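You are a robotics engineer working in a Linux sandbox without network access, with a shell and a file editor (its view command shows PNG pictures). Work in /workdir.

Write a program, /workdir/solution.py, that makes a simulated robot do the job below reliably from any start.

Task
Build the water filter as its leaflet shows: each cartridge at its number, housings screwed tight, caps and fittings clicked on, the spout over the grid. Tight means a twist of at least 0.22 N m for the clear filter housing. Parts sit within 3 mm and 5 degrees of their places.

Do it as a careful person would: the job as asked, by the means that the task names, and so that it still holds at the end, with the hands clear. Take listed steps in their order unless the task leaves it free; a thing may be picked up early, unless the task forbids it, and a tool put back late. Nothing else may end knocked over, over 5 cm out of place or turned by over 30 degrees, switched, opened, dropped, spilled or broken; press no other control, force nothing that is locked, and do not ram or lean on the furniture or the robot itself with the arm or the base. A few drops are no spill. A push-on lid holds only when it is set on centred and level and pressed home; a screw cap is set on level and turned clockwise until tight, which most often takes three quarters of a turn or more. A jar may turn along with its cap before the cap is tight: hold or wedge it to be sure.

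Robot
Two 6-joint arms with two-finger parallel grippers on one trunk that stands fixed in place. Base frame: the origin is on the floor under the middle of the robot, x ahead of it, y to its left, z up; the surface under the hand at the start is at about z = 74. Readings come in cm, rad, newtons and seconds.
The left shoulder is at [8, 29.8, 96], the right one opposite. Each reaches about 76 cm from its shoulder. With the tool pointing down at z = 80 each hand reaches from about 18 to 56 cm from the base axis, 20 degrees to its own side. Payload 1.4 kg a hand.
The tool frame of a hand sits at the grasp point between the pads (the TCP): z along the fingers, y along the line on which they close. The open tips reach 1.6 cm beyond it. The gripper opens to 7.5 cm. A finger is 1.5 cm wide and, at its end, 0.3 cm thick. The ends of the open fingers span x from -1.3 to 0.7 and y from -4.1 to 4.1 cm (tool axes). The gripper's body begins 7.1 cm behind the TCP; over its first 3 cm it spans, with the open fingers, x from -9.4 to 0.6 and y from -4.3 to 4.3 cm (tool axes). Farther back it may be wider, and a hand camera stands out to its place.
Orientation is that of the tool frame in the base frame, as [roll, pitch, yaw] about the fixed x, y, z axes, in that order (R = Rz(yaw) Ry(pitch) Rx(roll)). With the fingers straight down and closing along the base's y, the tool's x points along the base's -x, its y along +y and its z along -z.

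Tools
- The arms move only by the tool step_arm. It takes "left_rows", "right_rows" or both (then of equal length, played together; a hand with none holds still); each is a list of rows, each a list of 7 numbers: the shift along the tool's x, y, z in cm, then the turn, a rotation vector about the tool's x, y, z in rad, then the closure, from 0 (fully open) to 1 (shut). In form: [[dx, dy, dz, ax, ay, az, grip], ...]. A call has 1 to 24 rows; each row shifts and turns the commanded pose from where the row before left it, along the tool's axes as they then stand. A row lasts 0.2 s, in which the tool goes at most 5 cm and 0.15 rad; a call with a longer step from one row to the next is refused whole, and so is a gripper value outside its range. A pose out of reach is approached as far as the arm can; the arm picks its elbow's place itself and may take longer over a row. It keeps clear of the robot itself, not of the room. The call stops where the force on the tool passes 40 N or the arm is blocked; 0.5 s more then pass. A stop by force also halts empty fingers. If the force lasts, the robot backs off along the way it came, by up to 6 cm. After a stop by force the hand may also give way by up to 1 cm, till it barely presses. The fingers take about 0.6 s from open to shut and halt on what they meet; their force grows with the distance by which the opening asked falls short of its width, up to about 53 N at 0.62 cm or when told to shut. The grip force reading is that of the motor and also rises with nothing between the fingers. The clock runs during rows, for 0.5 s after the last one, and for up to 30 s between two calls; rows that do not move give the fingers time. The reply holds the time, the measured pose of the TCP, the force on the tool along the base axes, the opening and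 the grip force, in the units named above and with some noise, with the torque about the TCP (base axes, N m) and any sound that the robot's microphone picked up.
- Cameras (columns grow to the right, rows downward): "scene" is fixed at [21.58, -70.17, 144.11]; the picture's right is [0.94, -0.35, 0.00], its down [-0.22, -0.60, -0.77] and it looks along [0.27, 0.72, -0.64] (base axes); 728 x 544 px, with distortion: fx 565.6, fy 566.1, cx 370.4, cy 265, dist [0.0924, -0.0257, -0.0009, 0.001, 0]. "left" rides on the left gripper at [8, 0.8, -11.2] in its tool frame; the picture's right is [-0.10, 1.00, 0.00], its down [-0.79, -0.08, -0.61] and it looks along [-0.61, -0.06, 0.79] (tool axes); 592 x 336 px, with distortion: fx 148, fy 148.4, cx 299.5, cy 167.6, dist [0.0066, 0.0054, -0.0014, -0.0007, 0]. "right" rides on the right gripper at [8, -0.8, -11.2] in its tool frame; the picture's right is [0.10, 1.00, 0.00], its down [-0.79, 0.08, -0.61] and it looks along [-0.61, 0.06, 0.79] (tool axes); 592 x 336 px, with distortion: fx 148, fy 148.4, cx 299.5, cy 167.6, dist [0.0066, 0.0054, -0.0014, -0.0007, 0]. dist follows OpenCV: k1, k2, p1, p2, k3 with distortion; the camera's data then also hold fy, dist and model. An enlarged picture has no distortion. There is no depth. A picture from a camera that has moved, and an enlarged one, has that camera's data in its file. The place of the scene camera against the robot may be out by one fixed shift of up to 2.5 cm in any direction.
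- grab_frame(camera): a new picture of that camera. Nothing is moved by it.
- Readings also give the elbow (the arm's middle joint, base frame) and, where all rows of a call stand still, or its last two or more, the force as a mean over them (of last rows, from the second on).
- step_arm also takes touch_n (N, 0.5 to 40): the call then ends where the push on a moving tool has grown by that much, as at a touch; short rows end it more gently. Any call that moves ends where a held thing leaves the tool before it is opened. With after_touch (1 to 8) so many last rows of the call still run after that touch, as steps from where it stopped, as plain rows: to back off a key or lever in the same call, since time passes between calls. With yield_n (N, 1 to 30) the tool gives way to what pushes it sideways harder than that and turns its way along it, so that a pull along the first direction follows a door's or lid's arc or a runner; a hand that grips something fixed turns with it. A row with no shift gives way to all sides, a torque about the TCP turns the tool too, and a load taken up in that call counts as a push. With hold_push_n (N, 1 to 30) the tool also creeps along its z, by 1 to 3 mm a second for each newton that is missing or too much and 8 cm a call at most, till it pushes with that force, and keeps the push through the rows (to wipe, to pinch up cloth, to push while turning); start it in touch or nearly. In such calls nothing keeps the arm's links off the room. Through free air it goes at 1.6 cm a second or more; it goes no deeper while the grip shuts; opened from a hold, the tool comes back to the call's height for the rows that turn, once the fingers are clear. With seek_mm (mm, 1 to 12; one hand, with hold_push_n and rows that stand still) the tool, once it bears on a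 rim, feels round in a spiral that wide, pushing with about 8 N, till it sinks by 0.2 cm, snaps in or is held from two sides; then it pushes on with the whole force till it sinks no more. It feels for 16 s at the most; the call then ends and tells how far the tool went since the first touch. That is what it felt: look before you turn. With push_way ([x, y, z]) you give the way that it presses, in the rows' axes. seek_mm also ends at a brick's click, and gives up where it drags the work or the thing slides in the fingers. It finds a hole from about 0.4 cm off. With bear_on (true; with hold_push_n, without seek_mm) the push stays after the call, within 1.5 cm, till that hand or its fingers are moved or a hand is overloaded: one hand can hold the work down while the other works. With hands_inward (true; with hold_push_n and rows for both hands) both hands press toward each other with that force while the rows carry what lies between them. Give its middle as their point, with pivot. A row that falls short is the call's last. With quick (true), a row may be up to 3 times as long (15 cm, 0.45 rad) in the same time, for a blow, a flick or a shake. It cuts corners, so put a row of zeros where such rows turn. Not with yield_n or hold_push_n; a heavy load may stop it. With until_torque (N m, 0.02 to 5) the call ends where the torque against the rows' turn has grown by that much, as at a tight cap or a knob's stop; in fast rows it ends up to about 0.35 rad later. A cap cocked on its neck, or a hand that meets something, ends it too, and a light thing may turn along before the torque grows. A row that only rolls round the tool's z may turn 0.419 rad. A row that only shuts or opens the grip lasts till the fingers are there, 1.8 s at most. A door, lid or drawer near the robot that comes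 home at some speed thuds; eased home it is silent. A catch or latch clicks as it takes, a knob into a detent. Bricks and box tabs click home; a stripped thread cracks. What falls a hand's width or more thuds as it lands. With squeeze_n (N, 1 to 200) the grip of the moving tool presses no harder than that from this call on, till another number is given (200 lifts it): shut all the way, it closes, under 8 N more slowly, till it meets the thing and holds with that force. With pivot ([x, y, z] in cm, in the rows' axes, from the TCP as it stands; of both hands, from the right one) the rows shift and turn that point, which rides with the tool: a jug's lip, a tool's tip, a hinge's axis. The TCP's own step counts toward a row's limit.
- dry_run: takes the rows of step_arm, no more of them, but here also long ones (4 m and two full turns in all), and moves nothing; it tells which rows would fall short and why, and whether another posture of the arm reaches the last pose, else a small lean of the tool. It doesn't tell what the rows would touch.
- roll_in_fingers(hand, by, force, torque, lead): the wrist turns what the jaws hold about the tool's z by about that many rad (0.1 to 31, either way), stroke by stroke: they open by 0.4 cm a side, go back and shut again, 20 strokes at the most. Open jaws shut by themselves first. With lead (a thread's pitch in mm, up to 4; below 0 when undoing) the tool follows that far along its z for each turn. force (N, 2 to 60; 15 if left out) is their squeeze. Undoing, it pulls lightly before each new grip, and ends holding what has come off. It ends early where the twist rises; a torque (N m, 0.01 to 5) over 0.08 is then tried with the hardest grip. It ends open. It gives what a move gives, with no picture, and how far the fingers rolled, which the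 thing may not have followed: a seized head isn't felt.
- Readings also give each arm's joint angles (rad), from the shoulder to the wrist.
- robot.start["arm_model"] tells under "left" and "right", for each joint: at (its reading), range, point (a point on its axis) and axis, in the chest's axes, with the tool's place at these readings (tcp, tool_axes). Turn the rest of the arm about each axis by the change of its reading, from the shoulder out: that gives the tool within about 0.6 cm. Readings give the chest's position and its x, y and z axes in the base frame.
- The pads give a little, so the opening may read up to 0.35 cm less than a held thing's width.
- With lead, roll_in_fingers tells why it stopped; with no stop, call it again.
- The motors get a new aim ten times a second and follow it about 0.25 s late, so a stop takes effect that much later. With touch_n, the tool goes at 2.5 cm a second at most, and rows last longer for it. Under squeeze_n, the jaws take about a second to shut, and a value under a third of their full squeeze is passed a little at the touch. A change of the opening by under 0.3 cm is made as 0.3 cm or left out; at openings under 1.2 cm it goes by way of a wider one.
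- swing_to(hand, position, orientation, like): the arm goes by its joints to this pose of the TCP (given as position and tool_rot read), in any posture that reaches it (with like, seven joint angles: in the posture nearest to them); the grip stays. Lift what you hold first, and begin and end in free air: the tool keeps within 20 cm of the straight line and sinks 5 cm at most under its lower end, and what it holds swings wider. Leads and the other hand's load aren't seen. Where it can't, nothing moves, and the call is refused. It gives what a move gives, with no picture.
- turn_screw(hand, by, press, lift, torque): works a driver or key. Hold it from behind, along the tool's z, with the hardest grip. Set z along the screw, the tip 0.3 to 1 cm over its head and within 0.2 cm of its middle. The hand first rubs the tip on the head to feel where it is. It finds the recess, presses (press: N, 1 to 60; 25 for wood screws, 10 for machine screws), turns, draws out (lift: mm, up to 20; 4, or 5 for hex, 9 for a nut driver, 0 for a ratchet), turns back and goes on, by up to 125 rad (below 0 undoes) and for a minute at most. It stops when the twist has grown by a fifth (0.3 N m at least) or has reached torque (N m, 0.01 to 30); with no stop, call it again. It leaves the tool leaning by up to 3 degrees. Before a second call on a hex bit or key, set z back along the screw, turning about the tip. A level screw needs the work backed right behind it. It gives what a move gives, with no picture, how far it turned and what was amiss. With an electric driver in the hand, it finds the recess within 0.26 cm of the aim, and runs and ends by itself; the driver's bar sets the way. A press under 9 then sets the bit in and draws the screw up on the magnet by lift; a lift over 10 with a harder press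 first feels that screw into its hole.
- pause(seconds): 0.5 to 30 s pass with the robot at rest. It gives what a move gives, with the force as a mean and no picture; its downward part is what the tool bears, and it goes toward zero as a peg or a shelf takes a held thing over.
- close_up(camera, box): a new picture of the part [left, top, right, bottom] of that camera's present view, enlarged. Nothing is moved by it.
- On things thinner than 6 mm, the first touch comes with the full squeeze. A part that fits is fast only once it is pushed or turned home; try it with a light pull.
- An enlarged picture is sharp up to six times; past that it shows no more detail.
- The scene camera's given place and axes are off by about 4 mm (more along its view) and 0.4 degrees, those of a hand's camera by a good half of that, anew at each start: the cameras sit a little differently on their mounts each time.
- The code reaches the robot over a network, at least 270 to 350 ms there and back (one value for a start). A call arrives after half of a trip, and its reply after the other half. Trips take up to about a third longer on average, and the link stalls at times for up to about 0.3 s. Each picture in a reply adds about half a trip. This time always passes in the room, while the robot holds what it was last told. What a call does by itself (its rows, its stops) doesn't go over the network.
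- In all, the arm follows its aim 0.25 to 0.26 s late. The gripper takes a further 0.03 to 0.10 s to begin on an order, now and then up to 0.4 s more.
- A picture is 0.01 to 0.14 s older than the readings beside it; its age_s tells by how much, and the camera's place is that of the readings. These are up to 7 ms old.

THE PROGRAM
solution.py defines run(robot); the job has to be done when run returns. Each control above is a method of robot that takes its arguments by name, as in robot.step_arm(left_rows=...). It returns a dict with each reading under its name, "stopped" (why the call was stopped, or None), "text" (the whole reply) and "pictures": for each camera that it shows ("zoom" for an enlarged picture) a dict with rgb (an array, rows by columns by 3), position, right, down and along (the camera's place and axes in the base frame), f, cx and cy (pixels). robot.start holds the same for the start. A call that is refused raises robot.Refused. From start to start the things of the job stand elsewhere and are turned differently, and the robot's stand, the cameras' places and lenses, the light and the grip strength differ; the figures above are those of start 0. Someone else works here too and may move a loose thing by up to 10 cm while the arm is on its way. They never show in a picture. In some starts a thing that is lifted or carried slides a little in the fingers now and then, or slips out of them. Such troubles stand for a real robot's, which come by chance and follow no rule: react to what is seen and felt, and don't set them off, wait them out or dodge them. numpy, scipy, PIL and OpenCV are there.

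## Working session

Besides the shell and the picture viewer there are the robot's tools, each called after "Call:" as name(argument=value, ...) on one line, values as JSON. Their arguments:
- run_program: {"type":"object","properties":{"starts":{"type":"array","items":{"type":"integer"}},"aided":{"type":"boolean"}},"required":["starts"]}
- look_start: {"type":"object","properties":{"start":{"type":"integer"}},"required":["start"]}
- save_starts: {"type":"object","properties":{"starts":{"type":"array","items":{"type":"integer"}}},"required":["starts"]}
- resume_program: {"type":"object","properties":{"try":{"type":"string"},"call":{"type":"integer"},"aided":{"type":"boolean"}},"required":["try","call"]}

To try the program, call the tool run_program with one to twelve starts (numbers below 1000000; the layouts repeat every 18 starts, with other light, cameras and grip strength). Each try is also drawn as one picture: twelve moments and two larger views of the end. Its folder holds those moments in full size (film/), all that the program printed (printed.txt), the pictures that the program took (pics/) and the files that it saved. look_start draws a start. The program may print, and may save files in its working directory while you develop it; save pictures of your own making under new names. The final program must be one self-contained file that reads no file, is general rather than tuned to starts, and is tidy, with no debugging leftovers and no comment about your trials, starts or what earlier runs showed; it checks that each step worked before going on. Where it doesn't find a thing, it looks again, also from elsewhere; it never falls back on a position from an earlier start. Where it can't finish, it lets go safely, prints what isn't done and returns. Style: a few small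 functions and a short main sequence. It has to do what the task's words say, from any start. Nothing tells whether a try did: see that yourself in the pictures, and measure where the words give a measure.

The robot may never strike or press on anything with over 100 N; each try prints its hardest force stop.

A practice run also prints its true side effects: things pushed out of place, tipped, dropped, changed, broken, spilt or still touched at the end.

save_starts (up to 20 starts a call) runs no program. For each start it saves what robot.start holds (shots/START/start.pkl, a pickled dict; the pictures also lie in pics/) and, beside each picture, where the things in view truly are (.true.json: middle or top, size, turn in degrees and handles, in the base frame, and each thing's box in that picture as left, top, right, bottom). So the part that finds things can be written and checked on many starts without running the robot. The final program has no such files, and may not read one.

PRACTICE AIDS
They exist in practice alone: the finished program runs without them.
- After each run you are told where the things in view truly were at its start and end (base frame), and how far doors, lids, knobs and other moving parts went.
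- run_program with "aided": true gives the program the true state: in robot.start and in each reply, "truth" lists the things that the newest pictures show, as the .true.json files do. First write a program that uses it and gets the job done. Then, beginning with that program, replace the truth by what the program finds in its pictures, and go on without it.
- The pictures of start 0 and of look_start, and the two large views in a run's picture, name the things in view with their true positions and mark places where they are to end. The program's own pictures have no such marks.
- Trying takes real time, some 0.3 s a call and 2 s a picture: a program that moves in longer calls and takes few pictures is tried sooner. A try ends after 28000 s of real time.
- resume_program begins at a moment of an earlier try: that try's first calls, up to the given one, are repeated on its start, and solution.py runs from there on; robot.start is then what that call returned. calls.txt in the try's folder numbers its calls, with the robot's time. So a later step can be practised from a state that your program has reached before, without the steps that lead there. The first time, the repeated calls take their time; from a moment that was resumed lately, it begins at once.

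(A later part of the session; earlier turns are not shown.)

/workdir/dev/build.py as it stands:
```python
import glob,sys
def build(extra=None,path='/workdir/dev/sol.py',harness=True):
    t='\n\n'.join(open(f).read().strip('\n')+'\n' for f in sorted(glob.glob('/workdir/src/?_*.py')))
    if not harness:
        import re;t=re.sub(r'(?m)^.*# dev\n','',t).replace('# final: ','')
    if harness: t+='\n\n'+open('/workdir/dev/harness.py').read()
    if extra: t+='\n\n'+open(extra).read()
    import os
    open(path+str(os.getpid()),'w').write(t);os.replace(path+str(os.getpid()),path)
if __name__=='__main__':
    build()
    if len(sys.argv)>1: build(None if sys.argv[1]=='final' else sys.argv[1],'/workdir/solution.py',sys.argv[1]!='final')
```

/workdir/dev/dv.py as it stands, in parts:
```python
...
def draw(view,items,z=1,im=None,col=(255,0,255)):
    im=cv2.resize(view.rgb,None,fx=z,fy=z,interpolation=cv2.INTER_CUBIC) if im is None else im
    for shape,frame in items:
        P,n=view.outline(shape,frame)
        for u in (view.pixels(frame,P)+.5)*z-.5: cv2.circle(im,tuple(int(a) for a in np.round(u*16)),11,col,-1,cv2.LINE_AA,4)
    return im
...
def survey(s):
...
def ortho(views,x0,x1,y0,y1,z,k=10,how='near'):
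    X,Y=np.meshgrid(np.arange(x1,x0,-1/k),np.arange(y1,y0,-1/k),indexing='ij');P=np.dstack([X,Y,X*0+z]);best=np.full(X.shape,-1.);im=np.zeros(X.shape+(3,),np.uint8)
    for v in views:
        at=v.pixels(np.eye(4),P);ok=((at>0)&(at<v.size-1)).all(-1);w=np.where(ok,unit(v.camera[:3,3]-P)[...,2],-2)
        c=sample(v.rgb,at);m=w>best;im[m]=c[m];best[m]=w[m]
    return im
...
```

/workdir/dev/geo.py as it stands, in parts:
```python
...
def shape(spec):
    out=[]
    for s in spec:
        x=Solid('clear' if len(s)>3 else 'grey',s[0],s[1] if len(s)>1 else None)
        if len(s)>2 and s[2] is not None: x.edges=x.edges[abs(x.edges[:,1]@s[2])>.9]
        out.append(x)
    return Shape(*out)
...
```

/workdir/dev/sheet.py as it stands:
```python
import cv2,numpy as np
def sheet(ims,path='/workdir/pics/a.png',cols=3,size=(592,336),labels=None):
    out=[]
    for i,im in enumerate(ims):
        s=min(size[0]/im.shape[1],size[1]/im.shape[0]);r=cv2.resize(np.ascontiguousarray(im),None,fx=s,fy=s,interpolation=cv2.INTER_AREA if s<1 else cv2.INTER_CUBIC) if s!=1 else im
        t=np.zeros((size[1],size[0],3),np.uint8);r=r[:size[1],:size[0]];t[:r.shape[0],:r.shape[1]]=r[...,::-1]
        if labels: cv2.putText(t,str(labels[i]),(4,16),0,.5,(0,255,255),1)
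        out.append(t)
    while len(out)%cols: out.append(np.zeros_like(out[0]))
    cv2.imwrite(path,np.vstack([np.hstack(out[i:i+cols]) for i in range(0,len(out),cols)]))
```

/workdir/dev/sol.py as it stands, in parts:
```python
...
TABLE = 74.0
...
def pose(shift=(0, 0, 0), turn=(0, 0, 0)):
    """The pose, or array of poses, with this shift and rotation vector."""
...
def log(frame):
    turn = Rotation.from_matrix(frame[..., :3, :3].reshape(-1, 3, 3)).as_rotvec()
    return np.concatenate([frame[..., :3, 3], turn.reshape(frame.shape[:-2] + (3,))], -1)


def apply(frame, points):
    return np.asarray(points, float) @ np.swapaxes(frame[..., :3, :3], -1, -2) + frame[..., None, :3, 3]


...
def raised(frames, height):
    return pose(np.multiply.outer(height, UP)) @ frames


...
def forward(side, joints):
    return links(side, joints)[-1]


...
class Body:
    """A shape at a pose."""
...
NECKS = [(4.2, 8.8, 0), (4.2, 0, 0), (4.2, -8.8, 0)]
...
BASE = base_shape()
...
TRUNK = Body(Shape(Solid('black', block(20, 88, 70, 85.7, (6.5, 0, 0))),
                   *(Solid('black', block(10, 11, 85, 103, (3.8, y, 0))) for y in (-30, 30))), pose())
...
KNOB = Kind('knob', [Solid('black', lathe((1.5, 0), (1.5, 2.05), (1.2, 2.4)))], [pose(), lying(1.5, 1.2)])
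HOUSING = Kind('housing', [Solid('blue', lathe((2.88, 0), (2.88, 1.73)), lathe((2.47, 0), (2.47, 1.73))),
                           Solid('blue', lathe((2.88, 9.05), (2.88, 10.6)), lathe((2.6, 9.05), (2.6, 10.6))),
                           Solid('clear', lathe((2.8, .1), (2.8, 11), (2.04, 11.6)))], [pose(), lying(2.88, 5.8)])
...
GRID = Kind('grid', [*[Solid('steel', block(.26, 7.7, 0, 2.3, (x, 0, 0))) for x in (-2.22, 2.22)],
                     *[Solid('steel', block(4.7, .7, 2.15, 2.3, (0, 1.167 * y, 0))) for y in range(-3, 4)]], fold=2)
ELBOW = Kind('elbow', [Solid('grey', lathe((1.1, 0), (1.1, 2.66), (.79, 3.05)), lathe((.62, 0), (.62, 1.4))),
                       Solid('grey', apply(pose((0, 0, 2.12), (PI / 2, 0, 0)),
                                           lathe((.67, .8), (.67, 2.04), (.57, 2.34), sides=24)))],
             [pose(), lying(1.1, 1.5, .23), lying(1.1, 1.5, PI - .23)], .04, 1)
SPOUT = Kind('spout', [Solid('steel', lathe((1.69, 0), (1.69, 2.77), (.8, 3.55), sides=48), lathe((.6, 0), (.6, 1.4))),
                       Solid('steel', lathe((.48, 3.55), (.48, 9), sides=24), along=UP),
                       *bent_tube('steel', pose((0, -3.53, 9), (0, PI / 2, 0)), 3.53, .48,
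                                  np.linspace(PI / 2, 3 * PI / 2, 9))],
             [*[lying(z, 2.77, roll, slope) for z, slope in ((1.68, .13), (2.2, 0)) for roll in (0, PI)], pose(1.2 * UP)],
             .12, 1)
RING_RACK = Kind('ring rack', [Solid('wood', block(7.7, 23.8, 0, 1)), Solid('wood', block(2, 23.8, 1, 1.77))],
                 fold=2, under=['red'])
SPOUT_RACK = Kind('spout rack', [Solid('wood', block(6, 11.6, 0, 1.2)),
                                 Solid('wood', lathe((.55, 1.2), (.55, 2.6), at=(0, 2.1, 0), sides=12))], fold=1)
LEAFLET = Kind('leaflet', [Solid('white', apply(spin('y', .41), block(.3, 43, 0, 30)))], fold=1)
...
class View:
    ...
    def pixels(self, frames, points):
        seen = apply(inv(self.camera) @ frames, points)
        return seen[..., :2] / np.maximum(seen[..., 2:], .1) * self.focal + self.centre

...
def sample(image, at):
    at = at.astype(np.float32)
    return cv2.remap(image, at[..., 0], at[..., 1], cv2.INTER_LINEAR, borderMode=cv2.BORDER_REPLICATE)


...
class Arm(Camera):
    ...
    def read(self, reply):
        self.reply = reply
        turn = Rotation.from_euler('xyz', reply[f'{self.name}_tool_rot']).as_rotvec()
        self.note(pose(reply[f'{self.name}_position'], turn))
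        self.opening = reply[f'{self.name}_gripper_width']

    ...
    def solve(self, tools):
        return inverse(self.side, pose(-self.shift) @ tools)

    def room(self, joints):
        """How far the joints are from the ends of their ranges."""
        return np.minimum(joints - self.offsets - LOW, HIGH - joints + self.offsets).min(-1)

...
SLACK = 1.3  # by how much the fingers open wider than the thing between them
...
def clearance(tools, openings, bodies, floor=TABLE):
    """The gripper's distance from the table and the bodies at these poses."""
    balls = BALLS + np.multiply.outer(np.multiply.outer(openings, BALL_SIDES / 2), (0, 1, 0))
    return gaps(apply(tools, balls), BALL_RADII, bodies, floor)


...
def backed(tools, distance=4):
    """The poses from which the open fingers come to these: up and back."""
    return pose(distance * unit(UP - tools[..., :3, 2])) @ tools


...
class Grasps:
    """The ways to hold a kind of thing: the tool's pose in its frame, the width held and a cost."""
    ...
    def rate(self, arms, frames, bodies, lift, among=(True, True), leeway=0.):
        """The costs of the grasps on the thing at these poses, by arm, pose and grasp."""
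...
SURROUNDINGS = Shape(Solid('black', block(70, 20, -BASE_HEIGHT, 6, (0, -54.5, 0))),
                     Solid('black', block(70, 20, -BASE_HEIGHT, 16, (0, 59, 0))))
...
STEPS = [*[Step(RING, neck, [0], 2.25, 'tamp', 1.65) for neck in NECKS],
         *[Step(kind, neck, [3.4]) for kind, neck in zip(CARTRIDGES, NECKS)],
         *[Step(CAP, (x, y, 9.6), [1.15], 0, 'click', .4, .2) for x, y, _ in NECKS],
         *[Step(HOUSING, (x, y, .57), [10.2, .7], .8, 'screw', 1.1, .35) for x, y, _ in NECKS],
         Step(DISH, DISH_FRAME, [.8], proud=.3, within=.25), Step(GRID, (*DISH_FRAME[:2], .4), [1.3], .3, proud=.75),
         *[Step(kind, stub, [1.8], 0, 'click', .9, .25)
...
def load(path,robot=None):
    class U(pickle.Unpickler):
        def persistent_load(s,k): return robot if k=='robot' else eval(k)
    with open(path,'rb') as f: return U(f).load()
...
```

View /workdir/pics/a.png

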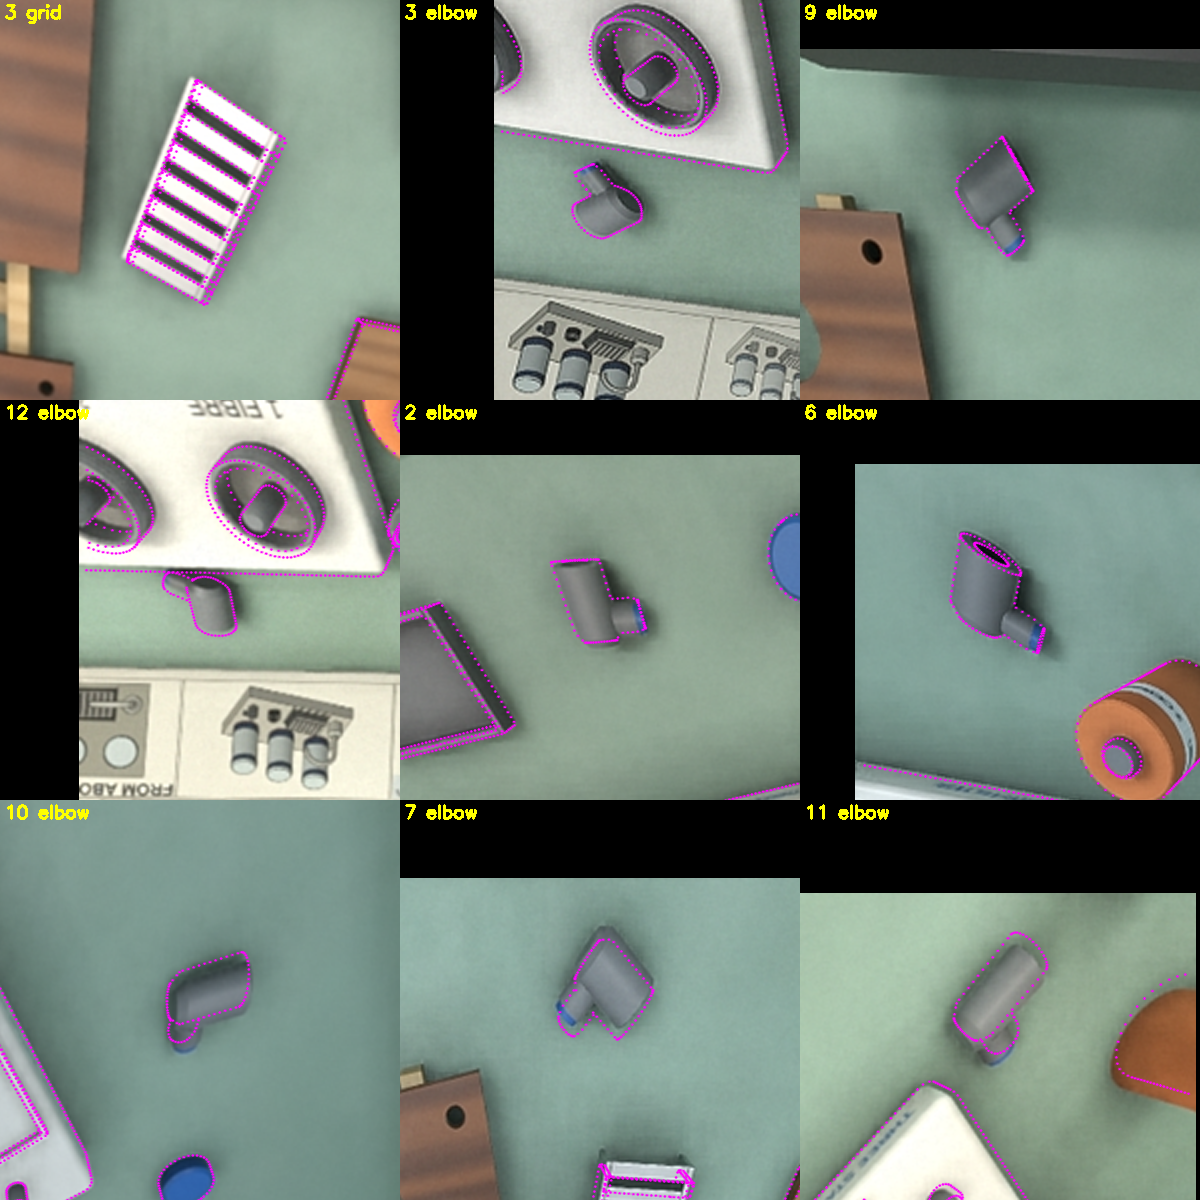

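```bash
cd /workdir/dev; cat > /tmp/q2.py <<'EOF'
exec(open('/workdir/dev/dv.py').read())
def why(s,kind,built):
    S=survey(s);F=load(f'/workdir/dev/found{s}.pkl');p=[x for x in F if x.shape is kind][0];b=S['base']
    fixed=[Body(BASE,b),Body(SURROUNDINGS,b)]+[x for x in F if x.shape in(LEAFLET,RING_RACK,SPOUT_RACK,SPOUT,KNOB)]+[Body(HOUSING,b@pose((x,y,.57))) for x,y,_ in NECKS][:3*built]
    G=Grasps(kind);fr=raised(p.frame,max(0,TABLE-apply(p.frame,kind.points)[:,2].min()));tools=((fr@kind.twins)[:,None]@G.frames).reshape(-1,4,4);w=np.tile(G.widths,len(kind.twins))
    print(s,kind.name,built,len(tools))
    for arm in S['arms']:
        rooms=[arm.room(arm.solve(t)) for t in(tools,backed(tools),raised(tools,3))];room=np.min(rooms,0)
        op=np.minimum(w+SLACK,7.5);tab=clearance(tools,op,[]);ob=np.min([clearance(t,op,fixed,-np.inf) for t in(tools,backed(tools))],0)
        tr=np.min([clearance(forward(arm.side,arm.solve(t)-arm.offsets),op,[TRUNK],-np.inf) for t in(tools,backed(tools))],0)
        sc=np.min([room*10-.4,tab,ob,tr],0)
        for i in np.argsort(-sc)[:4]: print('  ',arm.name,'room',np.array(rooms)[:,i].round(2),'tab',tab[i].round(2),'ob',ob[i].round(2),'trunk',tr[i].round(2),'z',tools[i,:3,2].round(2),'x',tools[i,:3,0].round(2),'q',(arm.solve(tools[i])-arm.offsets).round(2),w[i])
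    st=[x for x in STEPS if x.kind is kind][0];c=G.rate(S['arms'],b@raised(st.seat,st.drop)@st.turns,fixed,st.heights[0]+2).min(1);print('   last',c.min(1),np.isfinite(c).sum(1))
why(3,GRID,1);why(9,ELBOW,1);why(3,ELBOW,0);why(12,ELBOW,0)
EOF
python /tmp/q2.py; grep -v "^$" /workdir/runs/031_start0/printed.txt | head -40
```

```text
3 grid 1 468
   left room [-0.04 -0.04 -0.04] tab 1.59 ob -0.88 trunk -0.76 z [ 0.11 -0.04 -0.99] x [-0.94  0.32 -0.11] q [-1.16  1.49  0.26  1.42 -0.07 -0.86] 4.7
   left room [-0.04 -0.04 -0.04] tab 0.89 ob -0.88 trunk -1.19 z [ 0.11 -0.04 -0.99] x [-0.94  0.32 -0.11] q [-1.16  1.5   0.26  1.4  -0.07 -0.86] 4.7
   left room [-0.08 -0.08 -0.08] tab 1.55 ob 1.73 trunk -1.2 z [ 0.22 -0.08 -0.97] x [ 0.92 -0.31  0.23] q [-1.31  1.51  0.26  1.34 -0.19  2.14] 4.7
   left room [-0.09 -0.08 -0.09] tab 0.87 ob 1.73 trunk -1.32 z [ 0.22 -0.08 -0.97] x [ 0.92 -0.31  0.23] q [-1.31  1.52  0.26  1.32 -0.19  2.15] 4.7
   right room [0.46 0.51 0.5 ] tab 0.89 ob -0.88 trunk -0.76 z [ 0.11 -0.04 -0.99] x [-0.94  0.32 -0.11] q [0.13 0.21 2.59 0.21 0.04 0.41] 4.7
   right room [0.47 0.52 0.51] tab 1.59 ob -0.88 trunk -0.33 z [ 0.11 -0.04 -0.99] x [-0.94  0.32 -0.11] q [0.13 0.18 2.59 0.24 0.04 0.41] 4.7
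   right room [0.5  0.54 0.54] tab 1.5 ob -1.28 trunk -0.06 z [ 0.22 -0.08 -0.97] x [-0.92  0.31 -0.23] q [0.1  0.2  2.56 0.13 0.08 0.38] 4.7
   right room [0.38 0.42 0.42] tab 0.8 ob -1.28 trunk -1.14 z [ 0.33 -0.12 -0.94] x [-0.89  0.3  -0.35] q [ 0.14  0.17  2.67 -0.06  0.13  0.4 ] 4.7
   last [3.288 3.596] [97 35]
9 elbow 1 1008
   left room [-0.06 -0.06 -0.06] tab 0.1 ob -1.51 trunk -1.86 z [-0.21 -0.1  -0.97] x [-0.53  0.85  0.02] q [-1.32  1.53  0.24  1.31  0.21 -0.29] 3.44
   left room [-0.06 -0.06 -0.06] tab 0.06 ob -1.89 trunk -1.86 z [-0.27  0.   -0.96] x [-0.5   0.85  0.14] q [-1.31  1.54  0.24  1.42  0.24 -0.26] 3.44
   left room [-0.06 -0.06 -0.06] tab -0.43 ob -1.89 trunk -1.86 z [-0.48  0.01 -0.88] x [-0.41  0.88  0.24] q [-1.27  1.57  0.24  1.49  0.45 -0.13] 3.44
   left room [-0.06 -0.06 -0.06] tab 0.01 ob -1.89 trunk -1.89 z [-0.33  0.11 -0.94] x [-0.47  0.85  0.26] q [-1.3   1.55  0.24  1.53  0.27 -0.22] 3.44
   right room [0.39 0.44 0.42] tab -0.11 ob -1.51 trunk -1.19 z [-0.04  0.   -1.  ] x [-0.55  0.84  0.03] q [-0.66  0.23  2.67  0.22  0.01  0.28] 3.44
   right room [0.39 0.45 0.43] tab 0.59 ob -1.51 trunk -1.1 z [-0.04  0.   -1.  ] x [-0.55  0.84  0.03] q [-0.66  0.19  2.66  0.26  0.01  0.28] 3.44
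   right room [0.47 0.53 0.5 ] tab 0.1 ob -1.51 trunk -0.7 z [-0.21 -0.1  -0.97] x [-0.53  0.85  0.02] q [-0.51  0.27  2.58  0.35  0.18  0.46] 3.44
   right room [0.49 0.55 0.52] tab -0.39 ob -1.51 trunk -1.6 z [-0.3 -0.3 -0.9] x [-0.56  0.83 -0.09] q [-0.31  0.33  2.56  0.39  0.38  0.68] 3.44
   last [1.608 1.255] [299 299]
3 elbow 0 1008
   left room [0.44 0.34 0.36] tab 0.45 ob 1.03 trunk 3.0 z [ 0.04 -0.11 -0.99] x [-0.49  0.86 -0.11] q [-0.35  1.18  0.88  1.09  0.1   0.67] 3.44
   left room [0.66 0.56 0.58] tab 0.4 ob 0.79 trunk 3.0 z [ 0.1  -0.21 -0.97] x [-0.48  0.85 -0.23] q [-0.33  1.06  1.13  0.88  0.18  0.69] 3.44
   left room [0.85 0.76 0.77] tab 0.35 ob 0.55 trunk 3.0 z [ 0.16 -0.31 -0.94] x [-0.46  0.81 -0.35] q [-0.3   0.96  1.33  0.69  0.26  0.7 ] 3.44
   left room [1.03 0.94 0.95] tab 0.31 ob 0.32 trunk 3.0 z [ 0.21 -0.41 -0.89] x [-0.44  0.77 -0.46] q [-0.27  0.89  1.49  0.5   0.35  0.7 ] 3.44
   right room [0.33 0.33 0.33] tab -0.37 ob -0.32 trunk 3.0 z [ 0.32  0.19 -0.93] x [-0.5   0.87  0.01] q [0.73 1.27 0.77 0.69 0.05 1.73] 3.44
   right room [0.37 0.37 0.37] tab -0.41 ob -0.12 trunk 3.0 z [ 0.26  0.29 -0.92] x [-0.53  0.84  0.12] q [ 0.69  1.27  0.8   0.64 -0.09  1.69] 3.44
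   right room [0.29 0.28 0.29] tab -0.42 ob -0.42 trunk 3.0 z [ 0.38  0.08 -0.92] x [-0.45  0.88 -0.11] q [0.77 1.3  0.69 0.77 0.18 1.77] 3.44
   right room [0.4  0.41 0.4 ] tab -0.45 ob 0.07 trunk 3.0 z [ 0.19  0.39 -0.9 ] x [-0.56  0.8   0.23] q [ 0.65  1.29  0.8   0.62 -0.23  1.66] 3.44
   last [1.371 1.387] [312 307]
12 elbow 0 1008
   left room [0.63 0.68 0.6 ] tab 0.31 ob 0.26 trunk 3.0 z [ 0.39 -0.19 -0.9 ] x [-0.86  0.28 -0.43] q [-0.4   1.16  0.93  0.55  0.05 -0.06] 3.44
   left room [0.92 0.98 0.9 ] tab 0.27 ob -0.0 trunk 3.0 z [ 0.49 -0.22 -0.84] x [-0.81  0.25 -0.53] q [-0.4   1.04  1.22  0.27  0.04 -0.07] 3.44
   left room [0.47 0.53 0.43] tab -0.16 ob 0.27 trunk 3.0 z [ 0.3  -0.45 -0.84] x [-0.91  0.14 -0.4 ] q [-0.28  1.27  0.77  0.6   0.39 -0.11] 2.2
   left room [0.81 0.88 0.8 ] tab -0.2 ob -0.3 trunk 3.0 z [ 0.4  -0.47 -0.79] x [-0.86  0.09 -0.5 ] q [-0.28  1.12  1.11  0.28  0.37 -0.15] 2.2
   right room [0.23 0.41 0.17] tab -0.42 ob -0.75 trunk 3.0 z [ 0.6   0.09 -0.8 ] x [-0.73  0.46 -0.5 ] q [0.64 1.4  0.53 0.63 0.33 1.  ] 3.44
   right room [-0.04 -0.04 -0.04] tab -0.24 ob 0.36 trunk 3.0 z [ 0.19  0.29 -0.94] x [-0.93  0.37 -0.07] q [ 0.52  1.52  0.26  1.07 -0.12  0.91] 3.44
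   right room [-0.04 -0.04 -0.04] tab -0.31 ob -0.74 trunk 3.0 z [-0.16  0.41 -0.9 ] x [-0.93  0.24  0.27] q [ 0.45  1.55  0.26  1.31 -0.41  0.76] 3.44
   right room [-0.04 -0.04 -0.04] tab -0.23 ob 0.77 trunk 3.0 z [ 0.07  0.34 -0.94] x [-0.94  0.33  0.05] q [ 0.49  1.52  0.26  1.14 -0.22  0.87] 3.44
   last [1.667 1.548] [346 326]
```

```bash
cd /workdir/dev; cat > /tmp/q3.py <<'EOF'
exec(open('/workdir/dev/dv.py').read())
ims=[]
for s in (3,9):
    S=survey(s);print(s,log(S['base']).round(2))
    for i in (11,12,13):
        v=S['views'][i];ims.append(draw(v,[(SURROUNDINGS,S['base']),(TRUNK.shape,pose())]))
ims+= [cv2.resize(cv2.imread(f'/workdir/shots/{s}/pics/000_scene.png')[...,::-1],ims[0].shape[1::-1]) for s in (3,9)]
cv2.imwrite('/workdir/pics/a.png',np.vstack([np.hstack([ims[a],ims[b]]) for a,b in((0,3),(1,4),(2,5),(6,7))])[...,::-1])
EOF
python /tmp/q3.py; cat x12.py; head -c 1500 /workdir/runs/031_start0/trace.txt
```

```text
3 [39.08 10.64 77.3   0.    0.   -0.03]
9 [36.96  1.24 77.3   0.    0.   -0.01]
def run(robot):
    robot=Logged(robot);R=np.random.default_rng(5);out=[]
    arms=[Arm(robot,'left'),Arm(robot,'right')]
    for arm in arms: arm.follow([arm.solve(arm.parked)])
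    for arm in arms[::-1]:
        T=np.array([pose(R.uniform((12,-10,74),(30,55,82))*(1,arm.side,1))@spin('z',R.uniform(-PI,PI))@spin('y',PI-R.uniform(0,1.2))@spin('z',R.uniform(-PI,PI)) for i in range(30000)])
        T=T[(arm.room(arm.solve(T))>.05)&(arm.room(arm.solve(raised(T,10)))>.02)]
        g=clearance(T,7.5,[TRUNK],-np.inf);T=T[(g>-2)&((g<3)|(R.random(len(g))<.3))]
        arm.follow([arm.solve(arm.over(0,34,100,.3))])
        for t in T[:(330 if arm.side<0 else 120)]:
            path=arm.solve(raised(t,np.linspace(10,0,21)));q0=arm.aim;mid=path[0].copy();mid[1:4]=q0[1:4]
            Q=np.array([q0,mid,(mid+path[0])/2,*path]);tools=forward(arm.side,Q);rows=[[*map(float,r),0] for r in log(inv(tools[:-1])@tools[1:])]
            try: r=robot.dry_run(**{arm.name+'_rows':rows});out.append((arm.side,Q[1:],r['text']))
            except robot.Refused as e: out.append((arm.side,Q[1:],'refused '+str(e)))
        arm.follow([arm.solve(arm.parked)])
    save('probe.pkl',out)head: cannot open '/workdir/runs/031_start0/trace.txt' for reading: No such file or directory
```

View /workdir/pics/a.png

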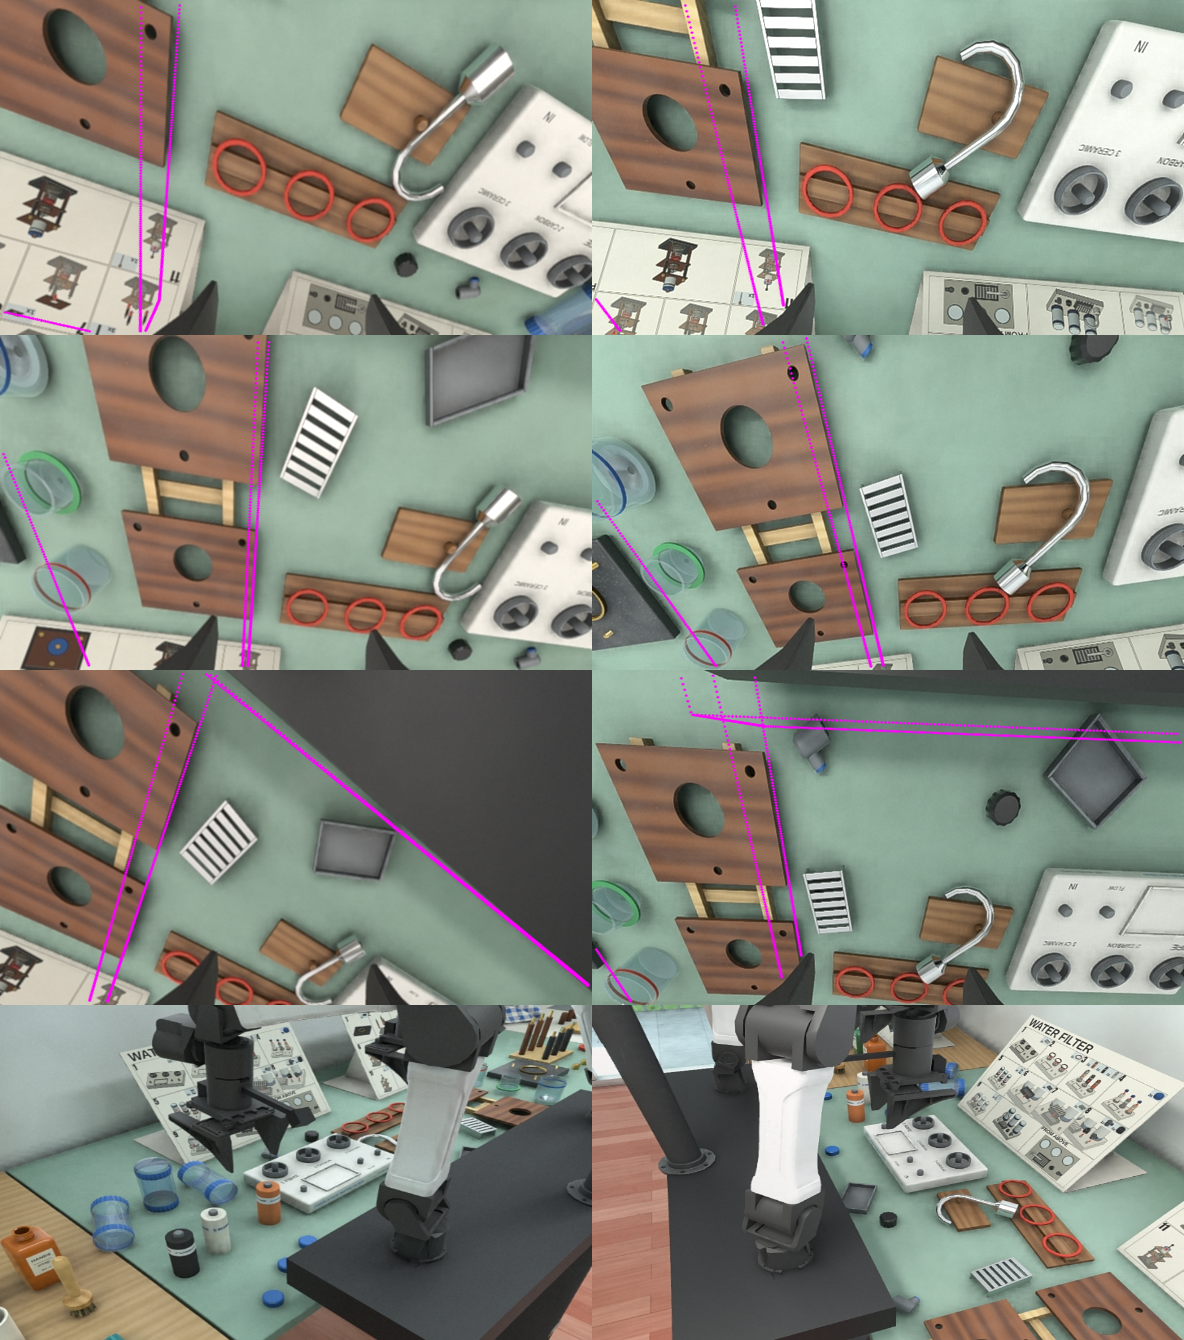

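```bash
cd /workdir/dev; cat > /tmp/q4.py <<'EOF'
exec(open('/workdir/dev/dv.py').read())
for s in (3,9,0,5,13):
    S=survey(s);b=S['base'];V=S['views'][11:14];out=[]
    for (x0,x1) in ((-17,-3),(0,12)):
        P=np.array([(x,y,0) for x in np.arange(x0,x1,.15) for y in np.arange(-56,-45,.15)]);sc=[];Z=np.arange(-4,8,.25)
        for z in Z:
            Q=apply(b,P+(0,0,z));C=[];
            for v in V:
                at=v.pixels(np.eye(4),Q);ok=((at>0)&(at<v.size-1)).all(1);c=sample(v.smooth,at[None])[0].mean(1);c[~ok]=np.nan;C.append(c)
            C=np.array(C);C-=np.nanmean(C,1,keepdims=True);n=np.isfinite(C).sum(0)>1;sc.append(np.nanvar(C[:,n],0).mean() if n.sum()>500 else np.nan)
        out.append(Z[np.nanargmin(sc)])
    print(s,out)
out=load('/workdir/runs/031_start0/probe.pkl');import re,collections
print(collections.Counter(re.sub(r'[-\d.]+','#',t)[:90] for _,_,t in out).most_common(6))
EOF
python /tmp/q4.py 2>&1 | grep -v Warn; ls /tmp/*.py | tr '\n' ' '; grep -l probe /tmp/*.py
```

```text
  C=np.array(C);C-=np.nanmean(C,1,keepdims=True);n=np.isfinite(C).sum(0)>1;sc.append(np.nanvar(C[:,n],0).mean() if n.sum()>500 else np.nan)
3 [np.float64(-1.75), np.float64(-1.25)]
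9 [np.float64(-1.75), np.float64(-1.5)]
0 [np.float64(-1.75), np.float64(-1.0)]
5 [np.float64(-2.0), np.float64(-1.5)]
13 [np.float64(-1.5), np.float64(-1.25)]
[('every row is in reach', 182), ('right hand would fall short: row #, #, #, #, #, #, #, #, #, #, #, #, #, #, #, #, #, #, #, ', 82), ('left hand would fall short: row #, #, #, #, #, #, #, #, #, #, #, #, #, #, #, #, #, #, #, #', 35), ('right hand would fall short: row #, #, #, #, #, #, #, #, #, #, #, #, #, #, #, #, # (row #:', 13), ('right hand would fall short: row #, #, #, #, #, #, #, #, #, #, #, #, #, #, #, #, #, # (row', 11), ('right hand would fall short: row #, #, #, #, #, #, #, #, #, #, #, #, #, #, #, # (row #: th', 9)]
/tmp/b0.py /tmp/b1.py /tmp/b2.py /tmp/b3.py /tmp/b4.py /tmp/c1.py /tmp/c2.py /tmp/col.py /tmp/e1.py /tmp/e2.py /tmp/e3.py /tmp/f1.py /tmp/f2.py /tmp/f3.py /tmp/f4.py /tmp/f5.py /tmp/g0.py /tmp/g1.py /tmp/g2.py /tmp/g3.py /tmp/g4.py /tmp/g5.py /tmp/k.py /tmp/k1.py /tmp/l1.py /tmp/m.py /tmp/m1.py /tmp/m2.py /tmp/m3.py /tmp/o1.py /tmp/p0.py /tmp/p1.py /tmp/p2.py /tmp/q1.py /tmp/q2.py /tmp/q3.py /tmp/q4.py /tmp/q5.py /tmp/q6.py /tmp/r1.py /tmp/r2.py /tmp/r3.py /tmp/r4.py /tmp/s1.py /tmp/s2.py /tmp/s3.py /tmp/s4.py /tmp/s5.py /tmp/s6.py /tmp/t.py /tmp/t1.py /tmp/t2.py /tmp/t3.py /tmp/t4.py /tmp/t5.py /tmp/t6.py /tmp/t7.py /tmp/q4.py
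/tmp/s1.py
/tmp/s2.py
/tmp/s3.py
/tmp/s4.py
/tmp/s5.py
```

```bash
cd /workdir/dev; cat > /tmp/q5.py <<'EOF'
exec(open('/workdir/dev/dv.py').read())
ims=[]
for s in range(18):
    S=survey(s);b=S['base'];x,y=b[:2,3]
    im=ortho(S['views'][7:],x-28,x+24,y-66,y-36,75.8,6);cv2.putText(im,str(s),(4,18),0,.6,(255,255,0),2);ims.append(im)
cv2.imwrite('/workdir/pics/a.png',np.vstack([np.hstack(ims[i:i+6]) for i in(0,6,12)])[...,::-1])
EOF
python /tmp/q5.py; cat /tmp/s5.py
```

```text
exec(open('/workdir/dev/dv.py').read())
from scipy.optimize import minimize
P=load('/workdir/runs/019_start17/probe.pkl')
P=[p for p in P if 'other arm' not in p[2]]
y=np.array(['body' in p[2] for p in P])
Q=np.array([p[1] for p in P]);S=np.array([p[0] for p in P])
T=np.array([forward(s,q) for s,q in zip(S,Q)])
pts=apply(T,BALLS+np.outer(BALL_SIDES*3.75,(0,1,0)))
def gap(v):
    d=np.maximum(pts-(v[0],v[2],v[1]),np.array([-20,-v[2],0])-pts);a=norm(np.maximum(d,0),axis=-1)+np.minimum(d.max(-1),0)
    p=pts-np.stack([S*0+6,S*30,S*0],-1)[:,None]
    d=np.stack([norm(p[...,:2],axis=-1)-v[3],p[...,2]-v[4]],-1);b=norm(np.maximum(d,0),axis=-1)+np.minimum(d.max(-1),0)
    return (np.minimum(a,b)-BALL_RADII).min(1)
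def loss(v,T): 
    g=gap(v);return np.logaddexp(0,np.where(y,g,-g)/T).clip(0,8).sum()
v=np.array([16,85,30,6,99.])
for T_ in(2,1,.5): v=minimize(loss,v,args=(T_,),method='Nelder-Mead').x
g=gap(v);print(v.round(1),((g<0)!=y).sum());print(np.sort(g[y])[-22:].round(1),np.sort(g[~y])[:22].round(1))
for i in np.argsort(-np.where(y,g,-9))[:8]: print(g[i].round(1),S[i],Q[i].round(2),T[i,:3,3].round(0),T[i,:3,2].round(1),P[i][2][60:110])
print([ (g[i].round(1), float(P[i][2].split('short by ')[1].split()[0])) for i in np.flatnonzero(y)[:60]])Traceback (most recent call last):
  File "/tmp/q5.py", line 6, in <module>
    cv2.imwrite('/workdir/pics/a.png',np.vstack([np.hstack(ims[i:i+6]) for i in(0,6,12)])[...,::-1])
                                                 ~~~~~~~~~^^^^^^^^^^^^
    return _nx.concatenate(arrs, 1, dtype=dtype, casting=casting)
           ~~~~~~~~~~~~~~~^^^^^^^^^^^^^^^^^^^^^^^^^^^^^^^^^^^^^^^
ValueError: all the input array dimensions except for the concatenation axis must match exactly, but along dimension 0, the array at index 0 has size 312 and the array at index 3 has size 313
```

View /workdir/pics/a.png

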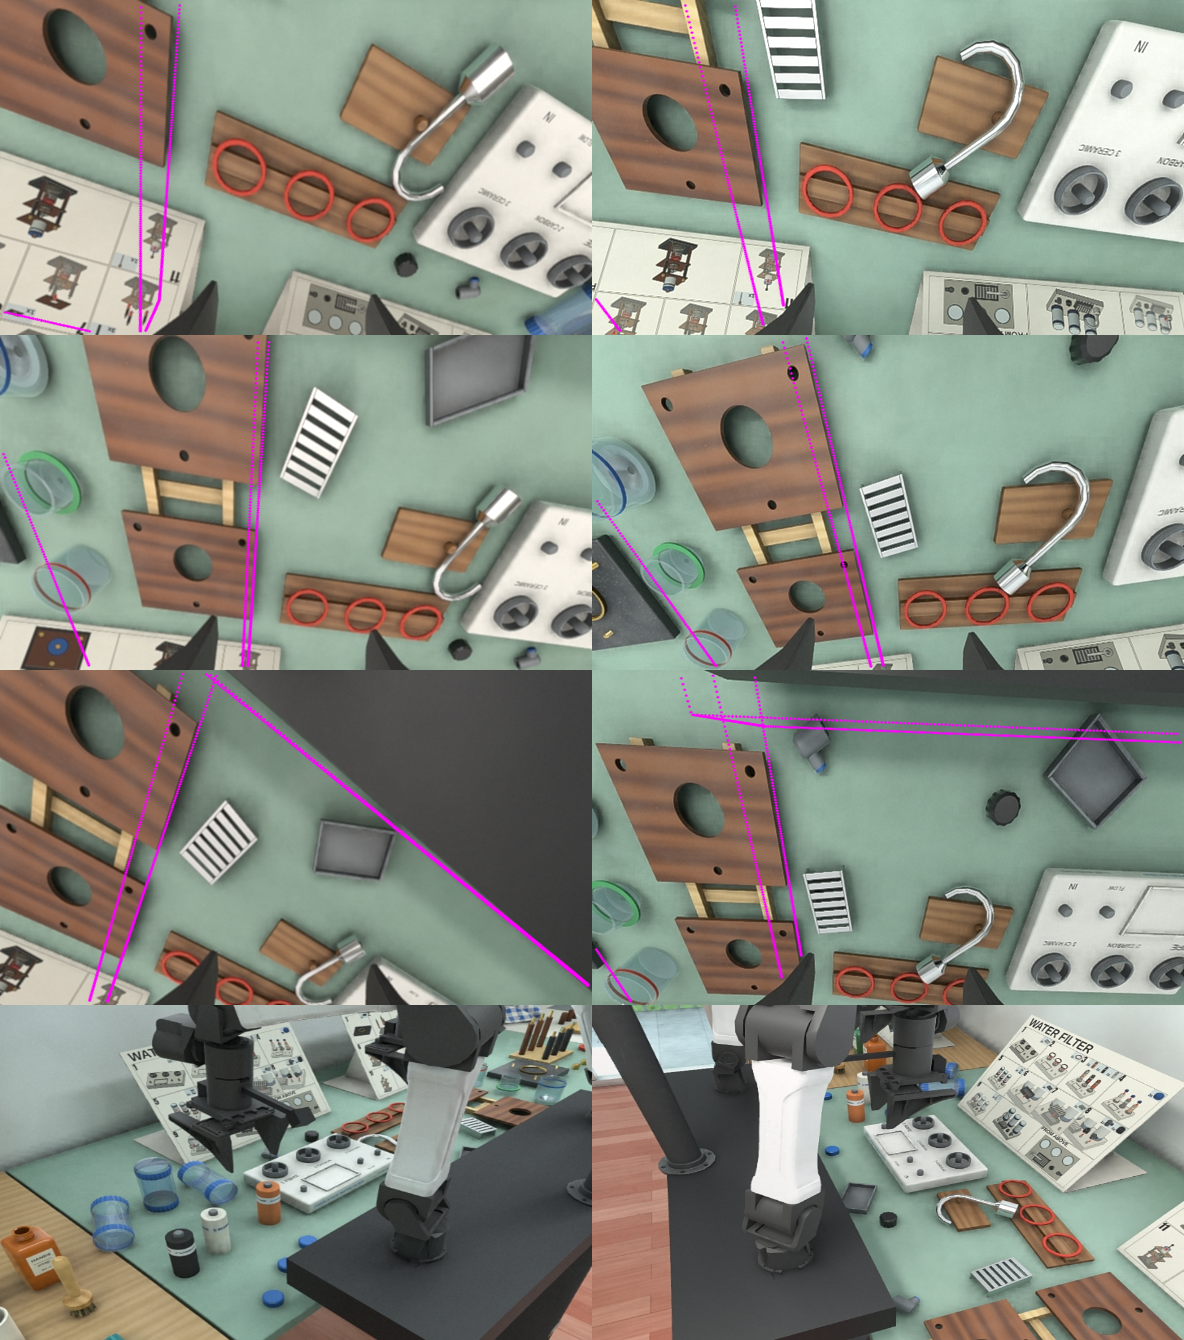

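```bash
cd /workdir/dev; sed -i 's/75.8,6);/75.8,6)[:312,:180].copy();/' /tmp/q5.py; python /tmp/q5.py
```

```text
(no output)
```

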